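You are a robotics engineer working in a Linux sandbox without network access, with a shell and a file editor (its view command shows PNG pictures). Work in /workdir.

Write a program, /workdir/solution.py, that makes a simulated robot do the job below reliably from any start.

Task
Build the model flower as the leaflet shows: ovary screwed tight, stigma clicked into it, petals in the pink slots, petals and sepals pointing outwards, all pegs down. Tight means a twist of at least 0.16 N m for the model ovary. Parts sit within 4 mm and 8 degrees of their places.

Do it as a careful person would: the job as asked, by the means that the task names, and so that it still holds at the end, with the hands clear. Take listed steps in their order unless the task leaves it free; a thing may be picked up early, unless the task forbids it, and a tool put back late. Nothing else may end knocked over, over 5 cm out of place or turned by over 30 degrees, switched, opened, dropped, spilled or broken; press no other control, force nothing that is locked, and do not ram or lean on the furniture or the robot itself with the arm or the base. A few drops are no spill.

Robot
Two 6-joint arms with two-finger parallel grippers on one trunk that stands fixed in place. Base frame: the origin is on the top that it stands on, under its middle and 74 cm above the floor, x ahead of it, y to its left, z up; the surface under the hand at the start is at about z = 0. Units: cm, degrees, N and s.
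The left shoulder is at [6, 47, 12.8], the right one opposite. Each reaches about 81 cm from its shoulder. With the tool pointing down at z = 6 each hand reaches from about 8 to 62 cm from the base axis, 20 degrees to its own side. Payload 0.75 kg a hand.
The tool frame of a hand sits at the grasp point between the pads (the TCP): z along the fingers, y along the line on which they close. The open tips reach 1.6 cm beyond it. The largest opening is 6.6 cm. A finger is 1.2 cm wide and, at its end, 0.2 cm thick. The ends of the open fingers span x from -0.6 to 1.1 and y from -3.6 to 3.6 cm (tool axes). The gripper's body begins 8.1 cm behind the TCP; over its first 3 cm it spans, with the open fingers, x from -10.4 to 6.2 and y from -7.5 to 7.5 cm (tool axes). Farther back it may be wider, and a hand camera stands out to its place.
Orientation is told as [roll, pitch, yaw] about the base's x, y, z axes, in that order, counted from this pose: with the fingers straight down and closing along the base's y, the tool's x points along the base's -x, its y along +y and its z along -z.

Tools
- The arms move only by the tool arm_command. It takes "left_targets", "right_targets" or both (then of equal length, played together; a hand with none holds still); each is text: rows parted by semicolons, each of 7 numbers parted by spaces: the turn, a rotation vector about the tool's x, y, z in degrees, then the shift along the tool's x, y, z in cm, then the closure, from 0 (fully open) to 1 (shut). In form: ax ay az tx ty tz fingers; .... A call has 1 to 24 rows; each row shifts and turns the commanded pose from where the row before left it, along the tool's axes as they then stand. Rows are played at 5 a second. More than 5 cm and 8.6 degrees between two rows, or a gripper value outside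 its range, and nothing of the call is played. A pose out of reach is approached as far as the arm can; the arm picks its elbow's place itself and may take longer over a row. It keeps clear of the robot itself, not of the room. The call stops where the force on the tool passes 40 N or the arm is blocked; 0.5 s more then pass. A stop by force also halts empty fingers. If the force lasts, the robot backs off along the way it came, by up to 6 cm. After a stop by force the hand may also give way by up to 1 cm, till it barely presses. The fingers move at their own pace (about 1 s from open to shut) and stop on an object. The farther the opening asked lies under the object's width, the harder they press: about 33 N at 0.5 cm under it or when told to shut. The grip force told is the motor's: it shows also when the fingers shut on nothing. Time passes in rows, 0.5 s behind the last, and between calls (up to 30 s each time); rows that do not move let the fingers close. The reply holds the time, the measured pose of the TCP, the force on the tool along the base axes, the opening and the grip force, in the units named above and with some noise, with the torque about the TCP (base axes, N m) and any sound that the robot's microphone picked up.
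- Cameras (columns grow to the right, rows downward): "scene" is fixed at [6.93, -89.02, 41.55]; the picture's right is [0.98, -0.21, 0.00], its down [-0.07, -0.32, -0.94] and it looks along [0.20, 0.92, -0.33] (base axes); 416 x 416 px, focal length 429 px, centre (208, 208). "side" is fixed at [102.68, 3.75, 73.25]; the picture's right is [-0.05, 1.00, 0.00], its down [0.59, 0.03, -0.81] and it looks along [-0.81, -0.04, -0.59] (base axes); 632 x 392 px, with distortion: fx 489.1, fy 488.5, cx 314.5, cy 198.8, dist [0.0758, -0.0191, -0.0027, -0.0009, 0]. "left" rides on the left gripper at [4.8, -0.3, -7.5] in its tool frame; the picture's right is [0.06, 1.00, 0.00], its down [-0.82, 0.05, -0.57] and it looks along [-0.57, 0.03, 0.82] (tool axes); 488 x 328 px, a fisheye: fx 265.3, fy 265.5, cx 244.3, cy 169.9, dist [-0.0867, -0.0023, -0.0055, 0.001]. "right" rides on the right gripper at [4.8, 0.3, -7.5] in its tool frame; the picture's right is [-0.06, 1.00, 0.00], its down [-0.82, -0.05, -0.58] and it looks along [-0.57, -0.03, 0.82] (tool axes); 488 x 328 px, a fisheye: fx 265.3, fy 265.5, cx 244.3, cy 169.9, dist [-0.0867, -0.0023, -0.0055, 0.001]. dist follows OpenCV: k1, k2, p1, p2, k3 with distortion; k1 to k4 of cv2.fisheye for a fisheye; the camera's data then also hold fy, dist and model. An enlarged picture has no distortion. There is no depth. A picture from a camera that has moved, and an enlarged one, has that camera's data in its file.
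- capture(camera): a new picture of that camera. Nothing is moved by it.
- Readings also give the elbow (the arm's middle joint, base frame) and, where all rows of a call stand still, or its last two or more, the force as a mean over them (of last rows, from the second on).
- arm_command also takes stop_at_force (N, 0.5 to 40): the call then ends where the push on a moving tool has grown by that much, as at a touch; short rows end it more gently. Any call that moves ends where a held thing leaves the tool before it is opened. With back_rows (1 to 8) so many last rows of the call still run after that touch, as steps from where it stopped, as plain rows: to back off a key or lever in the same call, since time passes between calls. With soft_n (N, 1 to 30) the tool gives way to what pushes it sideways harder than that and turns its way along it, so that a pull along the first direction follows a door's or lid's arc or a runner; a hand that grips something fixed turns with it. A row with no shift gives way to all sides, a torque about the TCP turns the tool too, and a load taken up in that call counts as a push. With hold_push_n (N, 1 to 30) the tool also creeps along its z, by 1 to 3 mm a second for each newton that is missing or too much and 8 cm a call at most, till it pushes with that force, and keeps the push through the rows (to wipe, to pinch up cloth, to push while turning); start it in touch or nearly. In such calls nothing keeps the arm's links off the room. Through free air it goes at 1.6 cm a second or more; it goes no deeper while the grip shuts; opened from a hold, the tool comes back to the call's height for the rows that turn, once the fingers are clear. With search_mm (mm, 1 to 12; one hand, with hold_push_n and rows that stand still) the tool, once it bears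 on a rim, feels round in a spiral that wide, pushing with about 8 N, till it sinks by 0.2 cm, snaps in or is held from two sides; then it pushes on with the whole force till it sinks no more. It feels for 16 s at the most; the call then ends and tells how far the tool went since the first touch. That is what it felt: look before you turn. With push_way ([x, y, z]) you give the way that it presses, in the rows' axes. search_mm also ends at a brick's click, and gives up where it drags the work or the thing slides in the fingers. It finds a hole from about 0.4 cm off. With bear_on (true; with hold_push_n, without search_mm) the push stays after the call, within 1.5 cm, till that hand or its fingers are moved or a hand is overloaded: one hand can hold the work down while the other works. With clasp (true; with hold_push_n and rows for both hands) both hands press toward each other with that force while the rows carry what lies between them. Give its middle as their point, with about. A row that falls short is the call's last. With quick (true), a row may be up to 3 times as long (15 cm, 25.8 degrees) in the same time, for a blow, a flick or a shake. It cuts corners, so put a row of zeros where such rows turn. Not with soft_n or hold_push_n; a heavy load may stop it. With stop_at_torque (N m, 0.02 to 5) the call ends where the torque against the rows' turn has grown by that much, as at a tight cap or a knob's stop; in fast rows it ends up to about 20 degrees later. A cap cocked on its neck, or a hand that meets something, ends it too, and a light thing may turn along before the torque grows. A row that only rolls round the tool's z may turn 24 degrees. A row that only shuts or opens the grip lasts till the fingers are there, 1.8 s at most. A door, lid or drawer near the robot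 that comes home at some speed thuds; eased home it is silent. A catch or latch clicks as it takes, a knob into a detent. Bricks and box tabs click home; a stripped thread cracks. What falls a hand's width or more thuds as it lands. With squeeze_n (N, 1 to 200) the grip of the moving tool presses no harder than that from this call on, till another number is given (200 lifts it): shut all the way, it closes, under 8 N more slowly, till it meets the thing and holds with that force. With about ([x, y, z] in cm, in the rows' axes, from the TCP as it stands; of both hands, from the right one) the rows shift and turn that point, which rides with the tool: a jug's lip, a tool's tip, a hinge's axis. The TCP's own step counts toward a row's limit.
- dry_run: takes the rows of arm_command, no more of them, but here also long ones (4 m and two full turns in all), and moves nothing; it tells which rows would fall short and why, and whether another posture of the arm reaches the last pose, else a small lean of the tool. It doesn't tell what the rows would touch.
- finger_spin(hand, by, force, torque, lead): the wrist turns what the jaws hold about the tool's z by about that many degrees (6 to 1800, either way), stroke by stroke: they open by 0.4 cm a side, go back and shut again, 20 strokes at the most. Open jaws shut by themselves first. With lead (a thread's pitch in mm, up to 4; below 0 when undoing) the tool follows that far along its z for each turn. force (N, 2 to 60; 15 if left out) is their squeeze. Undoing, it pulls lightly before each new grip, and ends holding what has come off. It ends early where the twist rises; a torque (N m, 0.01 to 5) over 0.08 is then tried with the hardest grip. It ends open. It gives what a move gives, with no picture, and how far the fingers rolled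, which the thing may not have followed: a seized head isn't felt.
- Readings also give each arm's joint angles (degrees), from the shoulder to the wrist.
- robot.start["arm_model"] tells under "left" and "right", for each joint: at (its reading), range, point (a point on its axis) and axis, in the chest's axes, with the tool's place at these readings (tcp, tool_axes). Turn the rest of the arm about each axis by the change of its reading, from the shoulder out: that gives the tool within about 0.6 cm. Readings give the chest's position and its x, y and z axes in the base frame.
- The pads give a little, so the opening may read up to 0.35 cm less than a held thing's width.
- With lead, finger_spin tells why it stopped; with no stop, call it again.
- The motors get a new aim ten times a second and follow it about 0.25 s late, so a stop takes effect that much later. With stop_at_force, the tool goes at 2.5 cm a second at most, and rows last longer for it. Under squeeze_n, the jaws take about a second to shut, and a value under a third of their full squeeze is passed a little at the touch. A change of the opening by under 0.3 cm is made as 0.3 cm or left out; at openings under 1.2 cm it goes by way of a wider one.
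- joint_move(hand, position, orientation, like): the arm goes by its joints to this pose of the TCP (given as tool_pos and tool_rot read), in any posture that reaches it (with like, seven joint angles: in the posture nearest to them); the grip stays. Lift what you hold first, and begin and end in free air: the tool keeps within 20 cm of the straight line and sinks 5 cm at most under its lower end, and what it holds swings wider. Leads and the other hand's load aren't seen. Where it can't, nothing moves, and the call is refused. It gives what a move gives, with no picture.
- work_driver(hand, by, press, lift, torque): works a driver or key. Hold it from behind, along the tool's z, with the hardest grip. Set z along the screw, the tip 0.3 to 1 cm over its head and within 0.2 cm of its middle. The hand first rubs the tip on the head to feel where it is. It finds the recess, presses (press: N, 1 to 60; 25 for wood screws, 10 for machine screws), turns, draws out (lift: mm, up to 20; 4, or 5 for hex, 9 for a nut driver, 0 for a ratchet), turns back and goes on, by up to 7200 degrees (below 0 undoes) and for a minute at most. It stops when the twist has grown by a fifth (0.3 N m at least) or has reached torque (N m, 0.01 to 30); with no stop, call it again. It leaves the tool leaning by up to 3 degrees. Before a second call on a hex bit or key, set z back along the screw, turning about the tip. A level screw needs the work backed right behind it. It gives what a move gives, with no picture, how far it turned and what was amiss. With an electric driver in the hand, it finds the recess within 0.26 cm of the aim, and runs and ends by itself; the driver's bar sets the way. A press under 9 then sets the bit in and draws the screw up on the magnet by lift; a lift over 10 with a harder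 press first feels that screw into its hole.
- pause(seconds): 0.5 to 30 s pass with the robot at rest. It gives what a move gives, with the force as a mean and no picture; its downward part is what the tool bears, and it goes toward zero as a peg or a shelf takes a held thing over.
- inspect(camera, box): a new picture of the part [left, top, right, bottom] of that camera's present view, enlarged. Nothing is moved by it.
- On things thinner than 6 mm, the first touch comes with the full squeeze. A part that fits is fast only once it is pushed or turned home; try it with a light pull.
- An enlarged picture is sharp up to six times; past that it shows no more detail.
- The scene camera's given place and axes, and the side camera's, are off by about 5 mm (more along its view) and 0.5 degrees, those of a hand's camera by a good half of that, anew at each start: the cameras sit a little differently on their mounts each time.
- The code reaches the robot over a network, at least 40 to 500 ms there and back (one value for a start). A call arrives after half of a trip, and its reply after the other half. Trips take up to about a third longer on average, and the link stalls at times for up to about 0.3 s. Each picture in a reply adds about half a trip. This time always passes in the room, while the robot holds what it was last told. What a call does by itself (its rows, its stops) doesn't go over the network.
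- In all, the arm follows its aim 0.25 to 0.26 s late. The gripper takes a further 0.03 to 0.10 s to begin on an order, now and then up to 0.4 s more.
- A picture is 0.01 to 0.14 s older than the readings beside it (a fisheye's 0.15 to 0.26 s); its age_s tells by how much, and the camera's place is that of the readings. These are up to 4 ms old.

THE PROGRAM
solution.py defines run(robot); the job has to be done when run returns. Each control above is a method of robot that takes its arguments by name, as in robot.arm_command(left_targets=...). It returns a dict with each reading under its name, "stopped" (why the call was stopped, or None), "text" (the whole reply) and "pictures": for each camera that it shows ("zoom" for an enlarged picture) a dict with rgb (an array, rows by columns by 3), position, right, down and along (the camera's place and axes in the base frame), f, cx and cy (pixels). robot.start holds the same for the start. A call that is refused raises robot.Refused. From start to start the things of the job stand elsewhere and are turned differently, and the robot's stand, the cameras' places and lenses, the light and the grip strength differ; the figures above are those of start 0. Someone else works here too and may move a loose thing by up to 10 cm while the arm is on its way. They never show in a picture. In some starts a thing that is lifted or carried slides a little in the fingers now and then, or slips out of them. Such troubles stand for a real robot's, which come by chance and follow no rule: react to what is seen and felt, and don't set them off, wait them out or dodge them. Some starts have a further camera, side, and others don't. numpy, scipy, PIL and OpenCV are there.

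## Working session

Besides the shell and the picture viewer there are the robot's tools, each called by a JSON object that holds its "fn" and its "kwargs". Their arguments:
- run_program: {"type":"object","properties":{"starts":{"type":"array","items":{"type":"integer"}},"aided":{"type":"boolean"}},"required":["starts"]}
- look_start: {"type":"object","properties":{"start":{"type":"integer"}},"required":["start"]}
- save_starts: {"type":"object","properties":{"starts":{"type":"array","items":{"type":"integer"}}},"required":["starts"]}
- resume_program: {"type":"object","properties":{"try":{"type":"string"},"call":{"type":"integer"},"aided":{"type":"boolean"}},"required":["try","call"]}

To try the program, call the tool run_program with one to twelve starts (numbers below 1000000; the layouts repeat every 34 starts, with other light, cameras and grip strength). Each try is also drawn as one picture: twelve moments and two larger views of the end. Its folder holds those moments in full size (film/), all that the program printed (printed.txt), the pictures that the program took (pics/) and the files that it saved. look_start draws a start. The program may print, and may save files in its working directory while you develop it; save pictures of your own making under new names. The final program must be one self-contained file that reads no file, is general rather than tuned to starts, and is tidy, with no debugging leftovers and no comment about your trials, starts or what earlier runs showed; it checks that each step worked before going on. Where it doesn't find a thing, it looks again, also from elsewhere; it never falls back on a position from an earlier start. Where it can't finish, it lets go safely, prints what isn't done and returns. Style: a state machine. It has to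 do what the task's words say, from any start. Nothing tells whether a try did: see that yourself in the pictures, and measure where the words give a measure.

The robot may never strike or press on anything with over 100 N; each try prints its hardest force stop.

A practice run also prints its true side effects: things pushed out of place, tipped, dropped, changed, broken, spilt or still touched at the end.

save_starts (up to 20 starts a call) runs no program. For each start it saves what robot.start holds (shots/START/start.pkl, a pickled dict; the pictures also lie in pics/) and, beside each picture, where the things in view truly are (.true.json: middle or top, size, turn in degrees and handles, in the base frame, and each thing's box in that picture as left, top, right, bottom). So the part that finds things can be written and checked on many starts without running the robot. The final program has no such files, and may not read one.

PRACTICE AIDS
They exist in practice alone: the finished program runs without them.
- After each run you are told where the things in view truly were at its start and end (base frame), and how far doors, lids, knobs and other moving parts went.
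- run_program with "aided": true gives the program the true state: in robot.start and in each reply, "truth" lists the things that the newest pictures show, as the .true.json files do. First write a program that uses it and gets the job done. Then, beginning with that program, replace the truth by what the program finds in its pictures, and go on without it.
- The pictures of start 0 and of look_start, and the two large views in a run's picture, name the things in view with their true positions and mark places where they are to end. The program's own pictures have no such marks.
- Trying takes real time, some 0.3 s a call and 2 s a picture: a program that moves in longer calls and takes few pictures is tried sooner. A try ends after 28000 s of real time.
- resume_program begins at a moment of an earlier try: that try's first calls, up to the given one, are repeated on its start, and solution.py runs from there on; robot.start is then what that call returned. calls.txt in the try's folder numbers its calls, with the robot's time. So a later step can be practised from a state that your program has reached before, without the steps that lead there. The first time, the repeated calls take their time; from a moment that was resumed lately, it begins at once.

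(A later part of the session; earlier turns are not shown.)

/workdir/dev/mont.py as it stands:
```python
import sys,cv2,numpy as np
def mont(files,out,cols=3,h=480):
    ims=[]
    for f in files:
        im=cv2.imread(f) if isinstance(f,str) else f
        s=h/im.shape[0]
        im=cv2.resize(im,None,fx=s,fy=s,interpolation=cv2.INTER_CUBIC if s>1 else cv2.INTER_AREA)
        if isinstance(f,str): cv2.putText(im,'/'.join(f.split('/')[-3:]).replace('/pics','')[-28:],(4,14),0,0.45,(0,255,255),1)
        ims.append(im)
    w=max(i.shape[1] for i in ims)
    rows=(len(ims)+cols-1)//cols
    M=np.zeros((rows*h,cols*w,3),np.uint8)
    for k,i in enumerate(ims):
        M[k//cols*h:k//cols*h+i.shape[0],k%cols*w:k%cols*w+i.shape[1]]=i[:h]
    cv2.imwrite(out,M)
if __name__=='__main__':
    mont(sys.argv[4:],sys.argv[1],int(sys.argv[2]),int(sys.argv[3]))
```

View /workdir/view/a.png

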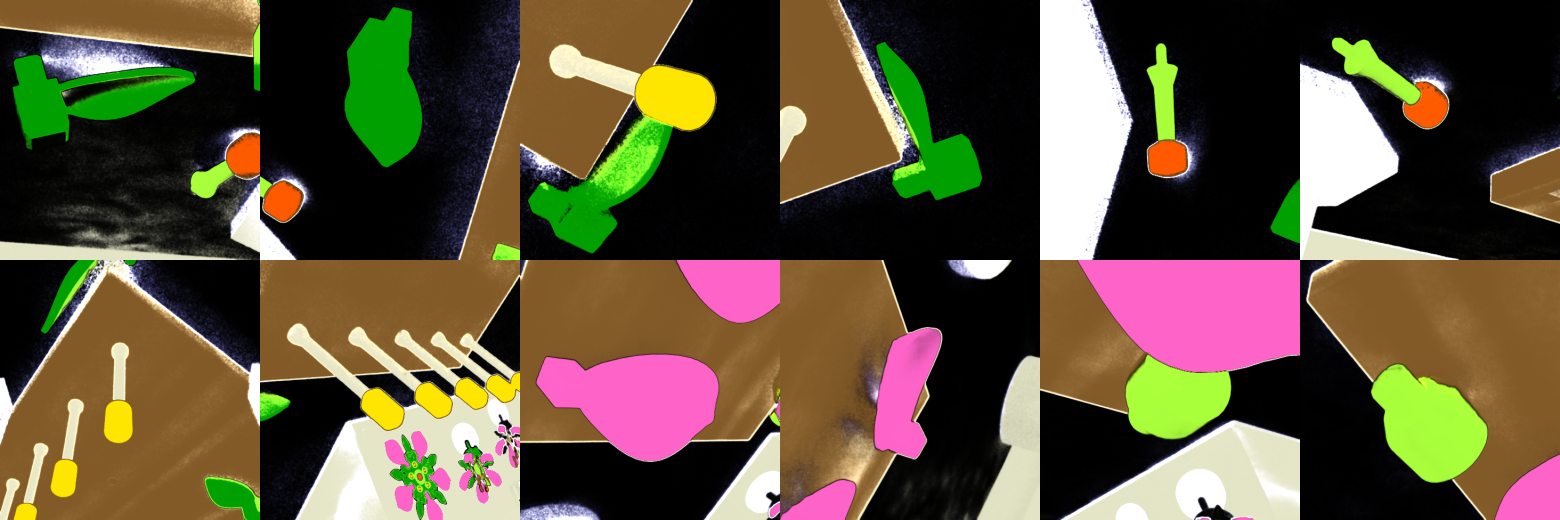

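```bash
cd /workdir; ls -la . src dev runs | head -120
```

```text
.:
total 52
drwxr-xr-x  9 agent agent  4096 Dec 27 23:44 .
drwxr-xr-x 22 root  root   4096 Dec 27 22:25 ..
drwxr-xr-x  2 agent agent  4096 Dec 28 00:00 dev
drwxr-xr-x  2 agent agent  4096 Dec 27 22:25 pics
drwxr-xr-x  9 agent agent  4096 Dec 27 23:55 runs
drwxr-xr-x 36 agent agent  4096 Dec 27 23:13 shots
-rw-r--r--  1 agent agent 10166 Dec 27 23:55 solution.py
drwxr-xr-x  2 agent agent  4096 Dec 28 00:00 src
drwxr-xr-x  3 agent agent  4096 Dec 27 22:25 start0
drwxr-xr-x  2 agent agent  4096 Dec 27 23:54 view

dev:
total 63760
drwxr-xr-x 2 agent agent     4096 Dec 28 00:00 .
drwxr-xr-x 9 agent agent     4096 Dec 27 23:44 ..
-rw-r--r-- 1 agent agent  2230818 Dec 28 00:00 cal2.pkl
-rw-r--r-- 1 agent agent     1712 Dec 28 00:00 cal2.py
-rw-r--r-- 1 agent agent     1102 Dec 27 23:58 col1.py
-rw-r--r-- 1 agent agent      678 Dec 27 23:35 common.py
-rw-r--r-- 1 agent agent     2114 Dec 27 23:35 disc1.py
-rw-r--r-- 1 agent agent     1827 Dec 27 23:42 disc2.py
-rw-r--r-- 1 agent agent 31461629 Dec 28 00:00 discD.pkl
-rw-r--r-- 1 agent agent     1320 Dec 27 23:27 e1.py
-rw-r--r-- 1 agent agent     2640 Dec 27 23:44 e2.py
-rw-r--r-- 1 agent agent     1864 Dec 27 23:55 e3.py
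-rw-r--r-- 1 agent agent     3707 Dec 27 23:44 explib.py
-rw-r--r-- 1 agent agent      916 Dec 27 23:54 fr1.py
-rw-r--r-- 1 agent agent     2128 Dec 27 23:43 kin1.py
-rw-r--r-- 1 agent agent      754 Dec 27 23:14 mont.py
-rw-r--r-- 1 agent agent 31475650 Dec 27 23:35 obs.pkl
-rw-r--r-- 1 agent agent      366 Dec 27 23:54 showlog.py
-rw-r--r-- 1 agent agent      584 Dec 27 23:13 summ.py
-rw-r--r-- 1 agent agent    41991 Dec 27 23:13 summ.txt
-rw-r--r-- 1 agent agent      534 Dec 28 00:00 tint1.py

runs:
total 36
drwxr-xr-x 9 agent agent 4096 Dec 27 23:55 .
drwxr-xr-x 9 agent agent 4096 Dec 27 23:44 ..
drwxr-xr-x 3 agent agent 4096 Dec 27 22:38 002_start1
drwxr-xr-x 4 agent agent 4096 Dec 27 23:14 004_start0
drwxr-xr-x 4 agent agent 4096 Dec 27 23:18 005_start1
drwxr-xr-x 4 agent agent 4096 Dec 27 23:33 006_start10
drwxr-xr-x 4 agent agent 4096 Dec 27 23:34 006_start2
drwxr-xr-x 4 agent agent 4096 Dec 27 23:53 007_start2
drwxr-xr-x 4 agent agent 4096 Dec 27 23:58 008_start5

src:
total 32
drwxr-xr-x 2 agent agent 4096 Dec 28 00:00 .
drwxr-xr-x 9 agent agent 4096 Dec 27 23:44 ..
-rw-r--r-- 1 agent agent 4595 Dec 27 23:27 a_geom.py
-rw-r--r-- 1 agent agent 3131 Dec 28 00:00 b_shapes.py
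-rw-r--r-- 1 agent agent 8937 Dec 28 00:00 d_vision.py
```

```bash
cd /workdir; cat src/a_geom.py src/b_shapes.py src/d_vision.py
```

```text
import itertools
import math

import cv2
import numpy as np
from scipy.spatial.transform import Rotation

HANDS = ("left", "right")
EX, EY, EZ = np.eye(3)


# ---------------------------------------------------------------- geometry

def unit(v):
    v = np.asarray(v, float)
    return v / (np.linalg.norm(v, axis=-1, keepdims=True) + 1e-12)


def rot(vec):
    """Rotation matrix of a rotation vector in degrees."""
    return cv2.Rodrigues(np.radians(np.asarray(vec, float)))[0]


def rotvec(R):
    return Rotation.from_matrix(R).as_rotvec(degrees=True)


def pose(R=np.eye(3), p=(0, 0, 0)):
    T = np.eye(4)
    T[:3, :3], T[:3, 3] = R, p
    return T


def shift(p):
    return pose(p=p)


def turn(vec):
    return pose(rot(vec))


def inv(T):
    return pose(T[:3, :3].T, -T[:3, :3].T @ T[:3, 3])


def apply(T, pts):
    return np.asarray(pts, float) @ T[:3, :3].T + T[:3, 3]


def twist(v):
    """Pose of six numbers: a shift in cm, then a rotation vector in degrees."""
    return pose(rot(v[3:6]), v[:3])


def untwist(T):
    return np.concatenate([T[:3, 3], rotvec(T[:3, :3])])


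def gap(A, B):
    """Distance and angle between two poses."""
    cos = (np.trace(A[:3, :3].T @ B[:3, :3]) - 1) / 2
    return np.linalg.norm(A[:3, 3] - B[:3, 3]), math.degrees(math.acos(min(1, max(-1, cos))))


def blend(A, B, t):
    return pose(A[:3, :3] @ rot(t * rotvec(A[:3, :3].T @ B[:3, :3])), (1 - t) * A[:3, 3] + t * B[:3, 3])


def angle_between(a, b):
    return math.degrees(math.acos(min(1, max(-1, float(unit(a) @ unit(b))))))


def frame(z, x, p=(0, 0, 0)):
    """Pose with this z axis and with its x axis as near to x as can be."""
    z = unit(z)
    x = unit(np.asarray(x, float) - z * (z @ x))
    return pose(np.column_stack([x, np.cross(z, x), z]), p)


def heading(deg):
    return np.array([math.cos(math.radians(deg)), math.sin(math.radians(deg)), 0.0])


def azimuth(v):
    return math.degrees(math.atan2(v[1], v[0]))


def wrap(deg, period=360):
    return (deg + period / 2) % period - period / 2


def rot_y(deg):
    c, s = math.cos(math.radians(deg)), math.sin(math.radians(deg))
    return np.array([[c, 0, s], [0, 1, 0], [-s, 0, c]])


def rot_z(deg):
    c, s = math.cos(math.radians(deg)), math.sin(math.radians(deg))
    return np.array([[c, -s, 0], [s, c, 0], [0, 0, 1]])


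# ---------------------------------------------------------------- kinematics

class Chain:
    """Closed-form kinematics of one arm; joints: waist, shoulder, elbow, roll, pitch, spin."""

    def __init__(self, hand, start):
        model = start["arm_model"][hand]
        points = np.array(model["point"]) + start["chest position"]
        self.sign = 1 if hand == "right" else -1
        self.shoulder = points[1]
        self.upper = np.linalg.norm(points[3] - points[1])
        self.fore = np.linalg.norm(points[5] - points[3])
        self.tool = np.linalg.norm(np.array(model["tcp"]) - model["point"][5])
        rise = (points[3] - points[1]) @ rot_z(self.sign * model["at"][0])
        self.kink = math.degrees(math.atan2(rise[0], rise[2])) - model["at"][1]
        self.limits = np.delete(np.array(model["range"]), 2, axis=0)

    def links(self, q):
        """Elbow, wrist and the tool's pose."""
        waist = rot_z(self.sign * q[0])
        elbow = self.shoulder + self.upper * (waist @ rot_y(q[1] + self.kink))[:, 2]
        fore = waist @ rot_y(q[1] + q[2])
        wrist = elbow + self.fore * fore[:, 2]
        R = fore @ rot_z(self.sign * q[3]) @ rot_y(q[4]) @ rot_z(self.sign * q[5])
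        return elbow, wrist, pose(R, wrist + self.tool * R[:, 2])

    def forward(self, q):
        return self.links(q)[2]

    def inverse(self, T):
        """Joint angles with the elbow up, or None where the arm is too short."""
        d = T[:3, 3] - self.tool * T[:3, 2] - self.shoulder
        length = np.linalg.norm(d)
        cos = (length ** 2 - self.upper ** 2 - self.fore ** 2) / (2 * self.upper * self.fore)
        if abs(cos) >= 1:
            return None
        bend = math.acos(cos)
        lean = math.acos(d[2] / length) - math.atan2(self.fore * math.sin(bend), self.upper + self.fore * cos)
        waist, shoulder, elbow = azimuth(d), math.degrees(lean) - self.kink, math.degrees(bend) + self.kink
        W = (rot_z(waist) @ rot_y(shoulder + elbow)).T @ T[:3, :3]
        pitch = math.degrees(math.acos(min(1, max(-1, W[2, 2]))))
        roll = math.degrees(math.atan2(W[1, 2], W[0, 2]))
        spin = math.degrees(math.atan2(W[2, 1], -W[2, 0]))
        return np.array([self.sign * waist, shoulder, elbow, self.sign * roll, pitch, self.sign * spin])


# ---------------------------------------------------------------- shapes

class Shape:
    """Triangle mesh made of lofts; a loft is a stack of rings with one tint."""

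    def __init__(self, lofts):
        vertices, faces, self.tints, owner = [], [], [], []
        for index, (rings, tint) in enumerate(lofts):
            rings = np.asarray(rings, float)
            count, n = rings.shape[:2]
            base, new = len(vertices), []
            for i, j in itertools.product(range(count - 1), range(n)):
                a, b = base + i * n + j, base + i * n + (j + 1) % n
                new += [(a, b, b + n), (a, b + n, a + n)]
            last = base + (count - 1) * n
            for j in range(n):
                new += [(base + count * n, base + (j + 1) % n, base + j),
                        (base + count * n + 1, last + j, last + (j + 1) % n)]
            vertices += [*rings.reshape(-1, 3), rings[0].mean(0), rings[-1].mean(0)]
            if np.linalg.det(np.array(vertices)[new]).sum() < 0:
                new = [face[::-1] for face in new]
            faces += new
            owner += [index] * len(new)
            self.tints.append(tint)
        self.vertices, self.faces = np.array(vertices), np.array(faces)
        sides = {}
        for index, face in enumerate(faces):
            for k in range(3):
                sides.setdefault(tuple(sorted((face[k], face[k - 1]))), []).append((index, face[k - 2]))
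        self.edges = np.array(list(sides))
        self.edge_faces, self.edge_apex = np.array(list(sides.values())).transpose(2, 0, 1)
        self.face_loft = np.array(owner)
        self.edge_loft = self.face_loft[self.edge_faces[:, 0]]
        a, b, c = self.vertices[self.faces].transpose(1, 0, 2)
        self.normals = unit(np.cross(b - a, c - a))
        self.offsets = (self.normals * a).sum(1)
        self.crease = (self.normals[self.edge_faces[:, 0]] * self.normals[self.edge_faces[:, 1]]).sum(1) < 0.5
        self.centre = (self.vertices.min(0) + self.vertices.max(0)) / 2
        self.radius = np.linalg.norm(self.vertices - self.centre, axis=1).max()

    def facing(self, eye):
        return self.normals @ eye > self.offsets


def square_rings(levels):
    """Rings of (z, half length, half width)."""
    return [[(x, y, z), (-x, y, z), (-x, -y, z), (x, -y, z)] for z, x, y in levels]


def round_rings(levels, sides=20):
    """Rings of (z, radius)."""
    return [[r * heading(360 * k / sides) + z * EZ for k in range(sides)] for z, r in levels]


def blade_rings(stations, thickness):
    """Cross sections of a cupped blade from stations of (x, z, half width, rise of the rim)."""
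    stations = np.asarray(stations, float)
    along = unit(np.gradient(stations[:, :2], axis=0))
    across = np.array([-1, -0.55, 0, 0.55, 1])
    rings = []
    for (x, z, width, rise), (dx, dz) in zip(stations, along):
        normal = np.array([-dz, 0, dx])
        middle = np.array([x, 0, z]) + np.outer(across * width, EY) + np.outer(rise * across ** 2, normal)
        rings.append([*(middle + normal * thickness / 2), *(middle - normal * thickness / 2)[::-1]])
    return rings


# ---------------------------------------------------------------- pictures

def step(x, width):
    return 0.5 + 0.5 * np.tanh(x / width)


MAT_CHROMA = np.array([-0.19, -0.08])
TINTS = {
    "green": lambda u, v, light: step(-0.50 - 0.6 * u - v + 0.02, 0.06) * step(-0.17 + 0.2 * v - u, 0.03),
    "lime": lambda u, v, light: step(-0.36 - v, 0.06) * step(u + 0.18 - 0.2 * v, 0.03) * step(0.02 - u, 0.04),
    "pink": lambda u, v, light: step(u - 0.17, 0.05) * step(v + 0.12 - 0.15 * u, 0.04),
    "orange": lambda u, v, light: step(u - 0.45, 0.05) * step(-0.38 - v, 0.06),
    "yellow": lambda u, v, light: step(-0.68 - v, 0.08) * step(u + 0.02, 0.04) * step(0.48 - u, 0.05),
    "cream": lambda u, v, light: step(u + 0.08, 0.03) * step(0.14 - u, 0.03) * step(v + 0.28, 0.05),
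    "wood": lambda u, v, light: step(u - 0.08, 0.04) * step(0.48 - u, 0.05) * step(-0.15 - v, 0.04)
    * step(v + 0.65, 0.06),
    "paper": lambda u, v, light: step(u + 0.11, 0.02) * step(0.1 - u, 0.03) * step(v + 0.14, 0.03)
    * step(light - 62, 6),
    "dark": lambda u, v, light: step(u + 0.14, 0.03) * step(0.16 - u, 0.04) * step(v + 0.16, 0.04)
    * step(85 - light, 10),
}


def chroma(rgb):
    logs = np.log(rgb + 6)
    return logs[..., 0] - logs[..., 1], logs[..., 2] - logs[..., 1]


def camera_pose(picture):
    U, _, V = np.linalg.svd(np.column_stack([picture["right"], picture["down"], picture["along"]]))
    return pose(U @ V, picture["position"])


def sample(image, px):
    px = np.asarray(px, np.float32)
    return cv2.remap(image, px[..., 0], px[..., 1], cv2.INTER_LINEAR, borderMode=cv2.BORDER_REPLICATE)


class View:
    """A pinhole picture, the place of its camera and a map of how near the things are that hide others."""

    def __init__(self, picture, place, cast=(0, 0)):
        self.f, self.middle = picture["f"], np.array([picture["cx"], picture["cy"]]) - 0.5
        self.place, self.cast = place, cast
        self.image = cv2.GaussianBlur(picture["rgb"].astype(np.float32), (0, 0), 0.9)
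        self.size = np.array(self.image.shape[1::-1])
        self.cover = np.full(self.image.shape[:2], 1e3, np.float32)
        self.masks = {}

    def tint(self, name):
        if name not in self.masks:
            u, v = chroma(self.image)
            self.masks[name] = TINTS[name](u - self.cast[0], v - self.cast[1], self.image[..., 1]).astype(np.float32)
        return self.masks[name]

    def pixels(self, local):
        return self.middle + self.f * local[..., :2] / np.maximum(local[..., 2:], 0.3)

    def project(self, pts):
        return self.pixels(apply(inv(self.place), pts))

    def rays(self, px):
        flat = (np.asarray(px, float) - self.middle) / self.f
        return np.concatenate([flat, np.ones_like(flat[..., :1])], -1) @ self.place[:3, :3].T

    def on_level(self, px, z):
        """Where the rays through these pixels meet the level z."""
        rays = self.rays(px)
        return self.place[:3, 3] + rays * ((z - self.place[2, 3]) / np.minimum(rays[..., 2:], -1e-3))

    def inside(self, px, margin=2):
        return ((px >= margin) & (px < self.size - 1 - margin)).all(-1)

    def open_at(self, px, depth):
        """Whether points at these pixels and depths are in the picture and not hidden."""
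        cols, rows = np.clip(np.round(px), 0, self.size - 1).astype(int).T
        return self.inside(px) & (self.cover[rows, cols] > depth)

    def triangles(self, shape, T):
        """Pixels and depths of the corners of the faces that are turned to the camera."""
        local = inv(self.place) @ T
        pts = apply(local, shape.vertices)
        front = shape.facing(inv(local)[:3, 3]) & (pts[shape.faces, 2].min(1) > 0.3)
        return self.pixels(pts)[shape.faces[front]], pts[shape.faces[front], 2], shape.face_loft[front]

    def silhouette(self, shape, T):
        mask = np.zeros(self.cover.shape, np.uint8)
        for corners in np.round(self.triangles(shape, T)[0] * 8).astype(np.int32):
            cv2.fillConvexPoly(mask, corners, 1, shift=3)
        return mask

    def hide_behind(self, shape, T, margin=0.08, depth=None):
        """Notes that the shape, grown by a margin in cm, hides what lies behind it."""
        corners, depths, _ = self.triangles(shape, T)
        if not len(corners):
            return
        layer = np.full(self.cover.shape, 1e3, np.float32)
        for k in np.argsort(-depths.mean(1)):
            cv2.fillConvexPoly(layer, np.round(corners[k] * 8).astype(np.int32), float(depth or depths[k].mean()),
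                               shift=3)
        size = 2 * int(margin * self.f / depths.max() + 1.5) + 1
        self.cover = np.minimum(self.cover, cv2.erode(layer, np.ones((size, size), np.uint8)))


def nearest_face(px, corners, depths):
    """Depth of the nearest of the triangles at each pixel, or a large number."""
    a, b, c = corners.transpose(1, 0, 2)
    area = (b - a)[:, 0] * (c - a)[:, 1] - (b - a)[:, 1] * (c - a)[:, 0]
    area = np.where(np.abs(area) < 1e-6, 1e-6, area)
    dx, dy = px[:, :1] - a[:, 0], px[:, 1:] - a[:, 1]
    s = (dx * (c - a)[:, 1] - dy * (c - a)[:, 0]) / area
    t = (dy * (b - a)[:, 0] - dx * (b - a)[:, 1]) / area
    near = (1 - s - t) / depths[:, 0] + s / depths[:, 1] + t / depths[:, 2]
    return 1 / np.where((s >= 0) & (t >= 0) & (s + t <= 1), near, 1e-3).max(1, initial=1e-3)


class Outline:
    """Points on the visible edges of a shape, with their outward directions in the picture."""

    def __init__(self, view, shape, T, count=220, creases=False, floor=None):
        local = inv(view.place) @ T
        px = view.pixels(apply(local, shape.vertices))
        front = shape.facing(inv(local)[:3, 3])[shape.edge_faces]
        rim = front[:, 0] != front[:, 1]
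        chosen = np.flatnonzero(rim | (creases & shape.crease & front.all(1)))
        a, b = shape.edges[chosen].T
        lengths = np.minimum(np.linalg.norm(px[b] - px[a], axis=1), 600) + 1e-6
        ends = np.cumsum(lengths)
        at = (np.arange(count) + 0.5) * ends[-1] / count
        k = np.searchsorted(ends, at)
        part, edge, a, b = 1 - (ends[k] - at) / lengths[k], chosen[k], a[k], b[k]
        points = shape.vertices[a] + part[:, None] * (shape.vertices[b] - shape.vertices[a])
        seen = apply(local, points)
        spots = view.pixels(seen)
        normals = unit(px[b] - px[a])[:, ::-1] * [1, -1]
        apex = px[shape.edge_apex[edge, np.where(front[edge, 0], 0, 1)]]
        normals *= np.where(((apex - px[a]) * normals).sum(1) > 0, -1, 1)[:, None]
        corners, depths, _ = view.triangles(shape, T)
        behind = nearest_face(spots + normals * np.where(rim[edge], 1.5, 0)[:, None], corners, depths)
        outer = behind > 500
        keep = outer | (behind > seen[:, 2] + np.where(rim[edge], 0.25, -0.03))
        self.whole = max(1, (keep & outer).sum())
        keep &= view.open_at(spots, seen[:, 2])
        if floor is not None:
            keep &= apply(T, points)[:, 2] > floor
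        self.points, self.spots, self.normals = points[keep], spots[keep], normals[keep]
        self.outer, self.edge, self.part = outer[keep], edge[keep], part[keep]
        self.tints = np.array(shape.tints)[shape.edge_loft[self.edge]]


def find_edges(view, spots, normals, tints, reach, outer=True):
    """Offset along each normal to the likeliest border of the tint, and how clear that border is (0 to 1)."""
    half = int(reach) + 4
    along = np.arange(-half, half + 1)
    lines = spots[:, None] + along[None, :, None] * normals[:, None]
    colours = sample(view.image, lines)
    own = np.zeros(lines.shape[:2], np.float32)
    for name in set(tints):
        own[tints == name] = sample(view.tint(name), lines[tints == name])
    slope = np.linalg.norm(colours[:, 2:] - colours[:, :-2], axis=2)
    contrast = slope / (colours[:, 1:-1].mean(2) + 25)
    here, before, after = slope[:, 3:-3], slope[:, 2:-4], slope[:, 4:-2]
    inner, outside = np.maximum(own[:, 1:-7], own[:, 2:-6]), np.minimum(own[:, 7:-1], own[:, 6:-2])
    apart = np.where(np.reshape(outer, (-1, 1)), 1 - 0.6 * outside, 0.6)
    clear = np.tanh(np.maximum(contrast[:, 3:-3] - 0.025, 0) / 0.13) * inner * apart
    clear *= (here >= before) & (here > after)
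    best = (clear * np.exp(-0.5 * (along[4:-4] / max(reach * 0.75, 1.5)) ** 2)).argmax(1)
    rows = np.arange(len(spots))
    bend = np.minimum(before - 2 * here + after, -1e-3)[rows, best]
    return along[4:-4][best] + np.clip(0.5 * (before - after)[rows, best] / bend, -0.5, 0.5), clear[rows, best]


def edge_jacobian(view, T, points, normals):
    """Change of each point's pixel along its normal with a small twist of the thing, in the thing's axes."""
    local = inv(view.place) @ T
    seen = apply(local, points)
    grad = np.column_stack([normals, -(normals * seen[:, :2]).sum(1) / seen[:, 2]]) * (view.f / seen[:, 2:])
    grad = grad @ local[:3, :3]
    return np.hstack([grad, np.cross(points, grad) * math.pi / 180])
```

```bash
cd /workdir; cat dev/common.py dev/explib.py dev/cal2.py dev/e3.py; cat dev/showlog.py
```

```text
import sys,os,pickle,glob,json,time
sys.path.insert(0,'/workdir/dev')
from mont import mont
for _f in sorted(glob.glob('/workdir/src/*.py')): exec(compile(open(_f).read(),_f,'exec'))
np.set_printoptions(precision=3,suppress=True,linewidth=170)
DOWN=np.diag([-1.,1,-1])
def campose(p): 
    U,_,V=np.linalg.svd(np.column_stack([p['right'],p['down'],p['along']])); return pose(U@V,p['position'])
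def toolcam(st,h):
    m=st['arm_model'][h]; U,_,V=np.linalg.svd(np.array(m['tool_axes']).T)
    return inv(pose(U@V,np.array(m['tcp'])+st['chest position']))@campose(st['pictures'][h])
def save(name,rgb): cv2.imwrite('/workdir/view/'+name+'.png',np.ascontiguousarray(rgb[...,::-1]))

import pickle, time
VERB=False
DOWN=np.diag([-1.,1,-1])
def rd(o,h): return pose(Rotation.from_euler('xyz',o[h+'_tool_rot'],degrees=True).as_matrix()@DOWN,o[h+'_tool_pos'])
def campose(p): 
    U,_,V=np.linalg.svd(np.column_stack([p['right'],p['down'],p['along']])); return pose(U@V,p['position'])
class X:
    def __init__(s,robot,start=None):
        s.r=robot; st=start or robot.start; s.st=st
        s.ch={h:Chain(h,st) for h in HANDS}
        s.cmd={h:rd(robot.start,h) for h in HANDS}
        s.g={h:0 for h in HANDS}
        s.tc={}
        for h in HANDS:
            m=st['arm_model'][h]; U,_,V=np.linalg.svd(np.array(m['tool_axes']).T)
            s.tc[h]=inv(pose(U@V,np.array(m['tcp'])+st['chest position']))@campose(st['pictures'][h])
        s.log=[]; s.o=robot.start
    def rows(s,h,path,g,**kw):
        rows=[];c=s.cmd[h]
        for T in path:
            d=untwist(inv(c)@T); c=T
            rows.append(' '.join('%.4f'%v for v in [*d[3:],*d[:3],g]))
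        t0=time.time()
        for k in range(0,len(rows),24):
            o=s.r.arm_command(**{h+'_targets':';'.join(rows[k:k+24])},**kw)
        s.cmd[h]=c; s.g[h]=g; s.o=o
        e=rd(o,h)
        if VERB: print(h,np.round(c[:3,3],2),'err',np.round(e[:3,3]-c[:3,3],2),np.round(rotvec(e[:3,:3]@c[:3,:3].T),1),'F',o[h+'_wrist_force'],'w',o[h+'_gripper_width'],'t',o['t'],o['stopped'],'n',len(rows),'%.1fs'%(time.time()-t0))
        s.log.append(('move',h,c,{k:v for k,v in o.items() if k!='pictures'}))
        return o
    def move(s,h,T,g=None,step=(4.5,8),still=0,**kw):
        g=s.g[h] if g is None else g
        d,a=gap(s.cmd[h],T); n=int(max(1,np.ceil(d/step[0]),np.ceil(a/step[1])))
        return s.rows(h,[blend(s.cmd[h],T,(i+1)/n) for i in range(n)]+[T]*still,g,**kw)
    def jmove(s,h,T,g=None,quick=True,still=1):
        g=s.g[h] if g is None else g
        ch=s.ch[h]; qa=ch.inverse(s.cmd[h]); qb=ch.inverse(T)
        lim=(9,18) if quick else (4.8,8.4)
        for n in range(1,200):
            P=[ch.forward(qa+(qb-qa)*i/n) for i in range(n+1)]
            G=np.array([gap(a,b) for a,b in zip(P,P[1:])])
            if (G.max(0)<lim).all(): break
        return s.rows(h,P[1:]+[T]*still,g,**({'quick':True} if quick else {}))
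    def ok(s,h,T):
        q=s.ch[h].inverse(T)
        return q is not None and q[2]>28 and (q>s.ch[h].limits[:,0]+4).all() and (q<s.ch[h].limits[:,1]-4).all() and abs(q[3])<110 and q[4]>15
    def px(s,h,P,T=None):
        c=s.st['pictures'][h]; X=apply(inv((s.cmd[h] if T is None else T)@s.tc[h]),P).reshape(-1,1,3)
        K=np.array([[c['f'],0,c['cx']],[0,c['fy'],c['cy']],[0,0,1]])
        return cv2.fisheye.projectPoints(X,np.zeros(3),np.zeros(3),K,np.array(c['dist']))[0].reshape(-1,2)
    def zoom(s,h,P,rad,tag=None):
        C=s.cmd[h]@s.tc[h]; u=s.px(h,np.array([P]))[0]; r=265*rad/np.linalg.norm(C[:3,3]-P)
        box=[int(max(0,u[0]-r)),int(max(0,u[1]-r)),int(min(488,u[0]+r)),int(min(328,u[1]+r))]
        return s.box(h,box,tag)
    def box(s,h,box,tag=None):
        o=s.r.inspect(camera=h,box=box); s.log.append(('pic',h,tag,box,o['pictures']['zoom'],s.o.get(h+'_gripper_width'))); return o['pictures']['zoom']
    def cap(s,h,tag=None):
        o=s.r.capture(camera=h); s.log.append(('pic',h,tag,None,o['pictures'][h],s.o.get(h+'_gripper_width'))); return o['pictures'][h]
    def save(s): pickle.dump((s.st,s.log),open('log.pkl','wb'))
    def view(s,h,P,dist,az,el,yaw):
        """camera at dist from P, seen from azimuth az, el from vertical; camera 'up' chosen by yaw"""
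        d=-(heading(az)*math.sin(math.radians(el))+EZ*math.cos(math.radians(el)))
        C=frame(d,np.cross(heading(yaw),d),np.array(P)-d*dist)
        return C@turn([-8,0,0])@inv(s.tc[h])
# calibration of start 2 from run 006 -> function truecam(h,picture)
from common import *
from scipy.optimize import least_squares
def build():
    st,log=pickle.load(open('/workdir/runs/006_start2/log.pkl','rb')); obs=pickle.load(open('/workdir/dev/obs.pkl','rb'))
    D={h:[] for h in HANDS}; ch={h:Chain(h,st) for h in HANDS}; tc={h:toolcam(st,h) for h in HANDS}; stud=[]
    for l,o in obs:
        p=l[4]; K=np.array([[p['f'],0,p['cx']-.5],[0,p['f'],p['cy']-.5],[0,0,1]])
        X=np.array([heading(a)*(3.3 if n=='y' else 5) for n,a,u in o]); U=np.array([u for n,a,u in o])
        _,rv,tv=cv2.solvePnP(X,U,K,None,flags=cv2.SOLVEPNP_IPPE); rv,tv=cv2.solvePnPRefineLM(X,U,K,None,rv,tv)
        T=pose(cv2.Rodrigues(rv)[0],tv[:,0]); h=l[1]
        if np.abs(cv2.projectPoints(X,rv,tv,K,None)[0][:,0]-U).max()<0.6: D[h].append((ch[h].inverse(campose(p)@inv(tc[h])),T,p))
    pickle.dump(D,open('/workdir/dev/discD.pkl','wb'))
    def res(x):
        S=pose(rot_z(-6+x[0]),[28.3+x[1],1.1+x[2],11+x[3]]); r=[x[0]*.1,x[1],x[2],x[3]*.1]
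        for h,y in (('left',x[4:16]),('right',x[16:28])):
            r+=[*(y[:6]*.1),*(y[6:]*0.005)]
            for q,T,_ in D[h]:
                d=untwist(inv(S)@ch[h].forward(q+y[6:])@tc[h]@twist(y[:6])@T); r+=[*d[:3],*(d[3:]*0.2)]
        return np.array(r)
    s=least_squares(res,np.zeros(28)); print(s.x[:4],s.x[4:16],s.x[16:],sep='\n')
    pickle.dump((st,tc,{'left':s.x[4:16],'right':s.x[16:]}),open('/workdir/dev/cal2.pkl','wb'))
if __name__=='__main__': build()
st2,tc,Y=pickle.load(open('/workdir/dev/cal2.pkl','rb')); ch={h:Chain(h,st2) for h in HANDS}
def truecam(h,p): return ch[h].forward(ch[h].inverse(campose(p)@inv(tc[h]))+Y[h][6:])@tc[h]@twist(Y[h][:6])
def run(robot):
    np.set_printoptions(precision=2,suppress=True,linewidth=170,floatmode='fixed',sign=' ')
    x=X(robot); rng=np.random.default_rng(1); h='right'; ch=x.ch[h]
    x.jmove('left',pose(DOWN,[22,36,26]))
    T=pose(DOWN,[26,-4,18.])
    def show(tag,o,G=None):
        M=rd(o,h); G=x.cmd[h] if G is None else G
        print('%-6s'%tag,'%.1f'%o['t'],'p',M[:3,3]-G[:3,3],'q-cmd',ch.inverse(M)-ch.inverse(x.cmd[h]),'q-goal',ch.inverse(M)-ch.inverse(G),o[h+'_wrist_force'])
    x.jmove(h,shift([0,0,4])@T)
    show('arr',x.move(h,T))
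    for i in range(6): show('zero',x.move(h,T))
    show('z24',x.move(h,T,still=20))
    for i in range(3): show('pause',robot.pause(seconds=1))
    for i in range(2): show('zero',x.move(h,T))
    for g in (.3,.6,.6,.3): show('grip',x.move(h,T,g))
    for k in range(3):
        G=shift(rng.uniform(-.3,.3,3)-[0,0,.5*k])@T
        for i in range(5):
            o=x.move(h,shift(G[:3,3]-rd(x.o,h)[:3,3])@x.cmd[h]); show('int%d'%k,o,G)
    for k in range(3):
        G=shift(rng.uniform(-.3,.3,3)-[0,0,.5*k])@T; qg=ch.inverse(G)
        for i in range(4):
            q=ch.inverse(rd(x.o,h)); qc=ch.inverse(x.cmd[h]); d=qg-q
            lo=np.array([-.15,-.3,-.3,-.3,-.3,-.3]); hi=np.array([.25,.6,.6,.3,.3,.3])
            e=np.where(np.abs(d)<0.06,(lo+hi)/2,np.where(d>0,lo,hi))
            o=x.move(h,ch.forward(qg-e)); show('jnt%d'%k,o,G)
    for k in range(4):
        G=shift(rng.uniform(-.3,.3,3)-[0,0,.5*k])@T; qg=ch.inverse(G)
        A=np.array([.5,.9,.9,.7,.7,.7])*(1 if k%2 else -1)
        o=x.rows(h,[ch.forward(qg+A*a) for a in (1,1,-.8,-.8,.6,.6,-.4,-.4,0)],.3); show('dith',o,G)
    for k in range(6):
        G=shift(rng.uniform(-.3,.3,3))@T; qg=ch.inverse(G)
        A=np.array([.8,-1.4,-1.4,1,1,1])*(1 if k<3 else -1)
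        o=x.rows(h,[ch.forward(qg+A*a) for a in (1,1,.5,0)],.3); show('side',o,G)
from common import *
st,log=pickle.load(open(sys.argv[1]+'/log.pkl','rb'))
tags=sys.argv[5:]; ims=[]
for i,l in enumerate(log):
    if l[0]=='pic' and l[2] in tags:
        im=np.ascontiguousarray(l[4]['rgb'][...,::-1]); cv2.putText(im,f'{i} {l[2]}',(4,16),0,0.55,(0,255,255),1); ims.append(im)
mont(ims,'view/'+sys.argv[2]+'.png',int(sys.argv[3]),int(sys.argv[4]))
```

```bash
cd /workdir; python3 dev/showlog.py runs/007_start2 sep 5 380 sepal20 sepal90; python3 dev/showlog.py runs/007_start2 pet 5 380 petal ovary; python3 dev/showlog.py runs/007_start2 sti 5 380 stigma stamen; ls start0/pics
```

```text
000_left.json
000_left.png
000_right.json
000_right.png
000_scene.json
000_scene.png
000_side.json
000_side.png
```

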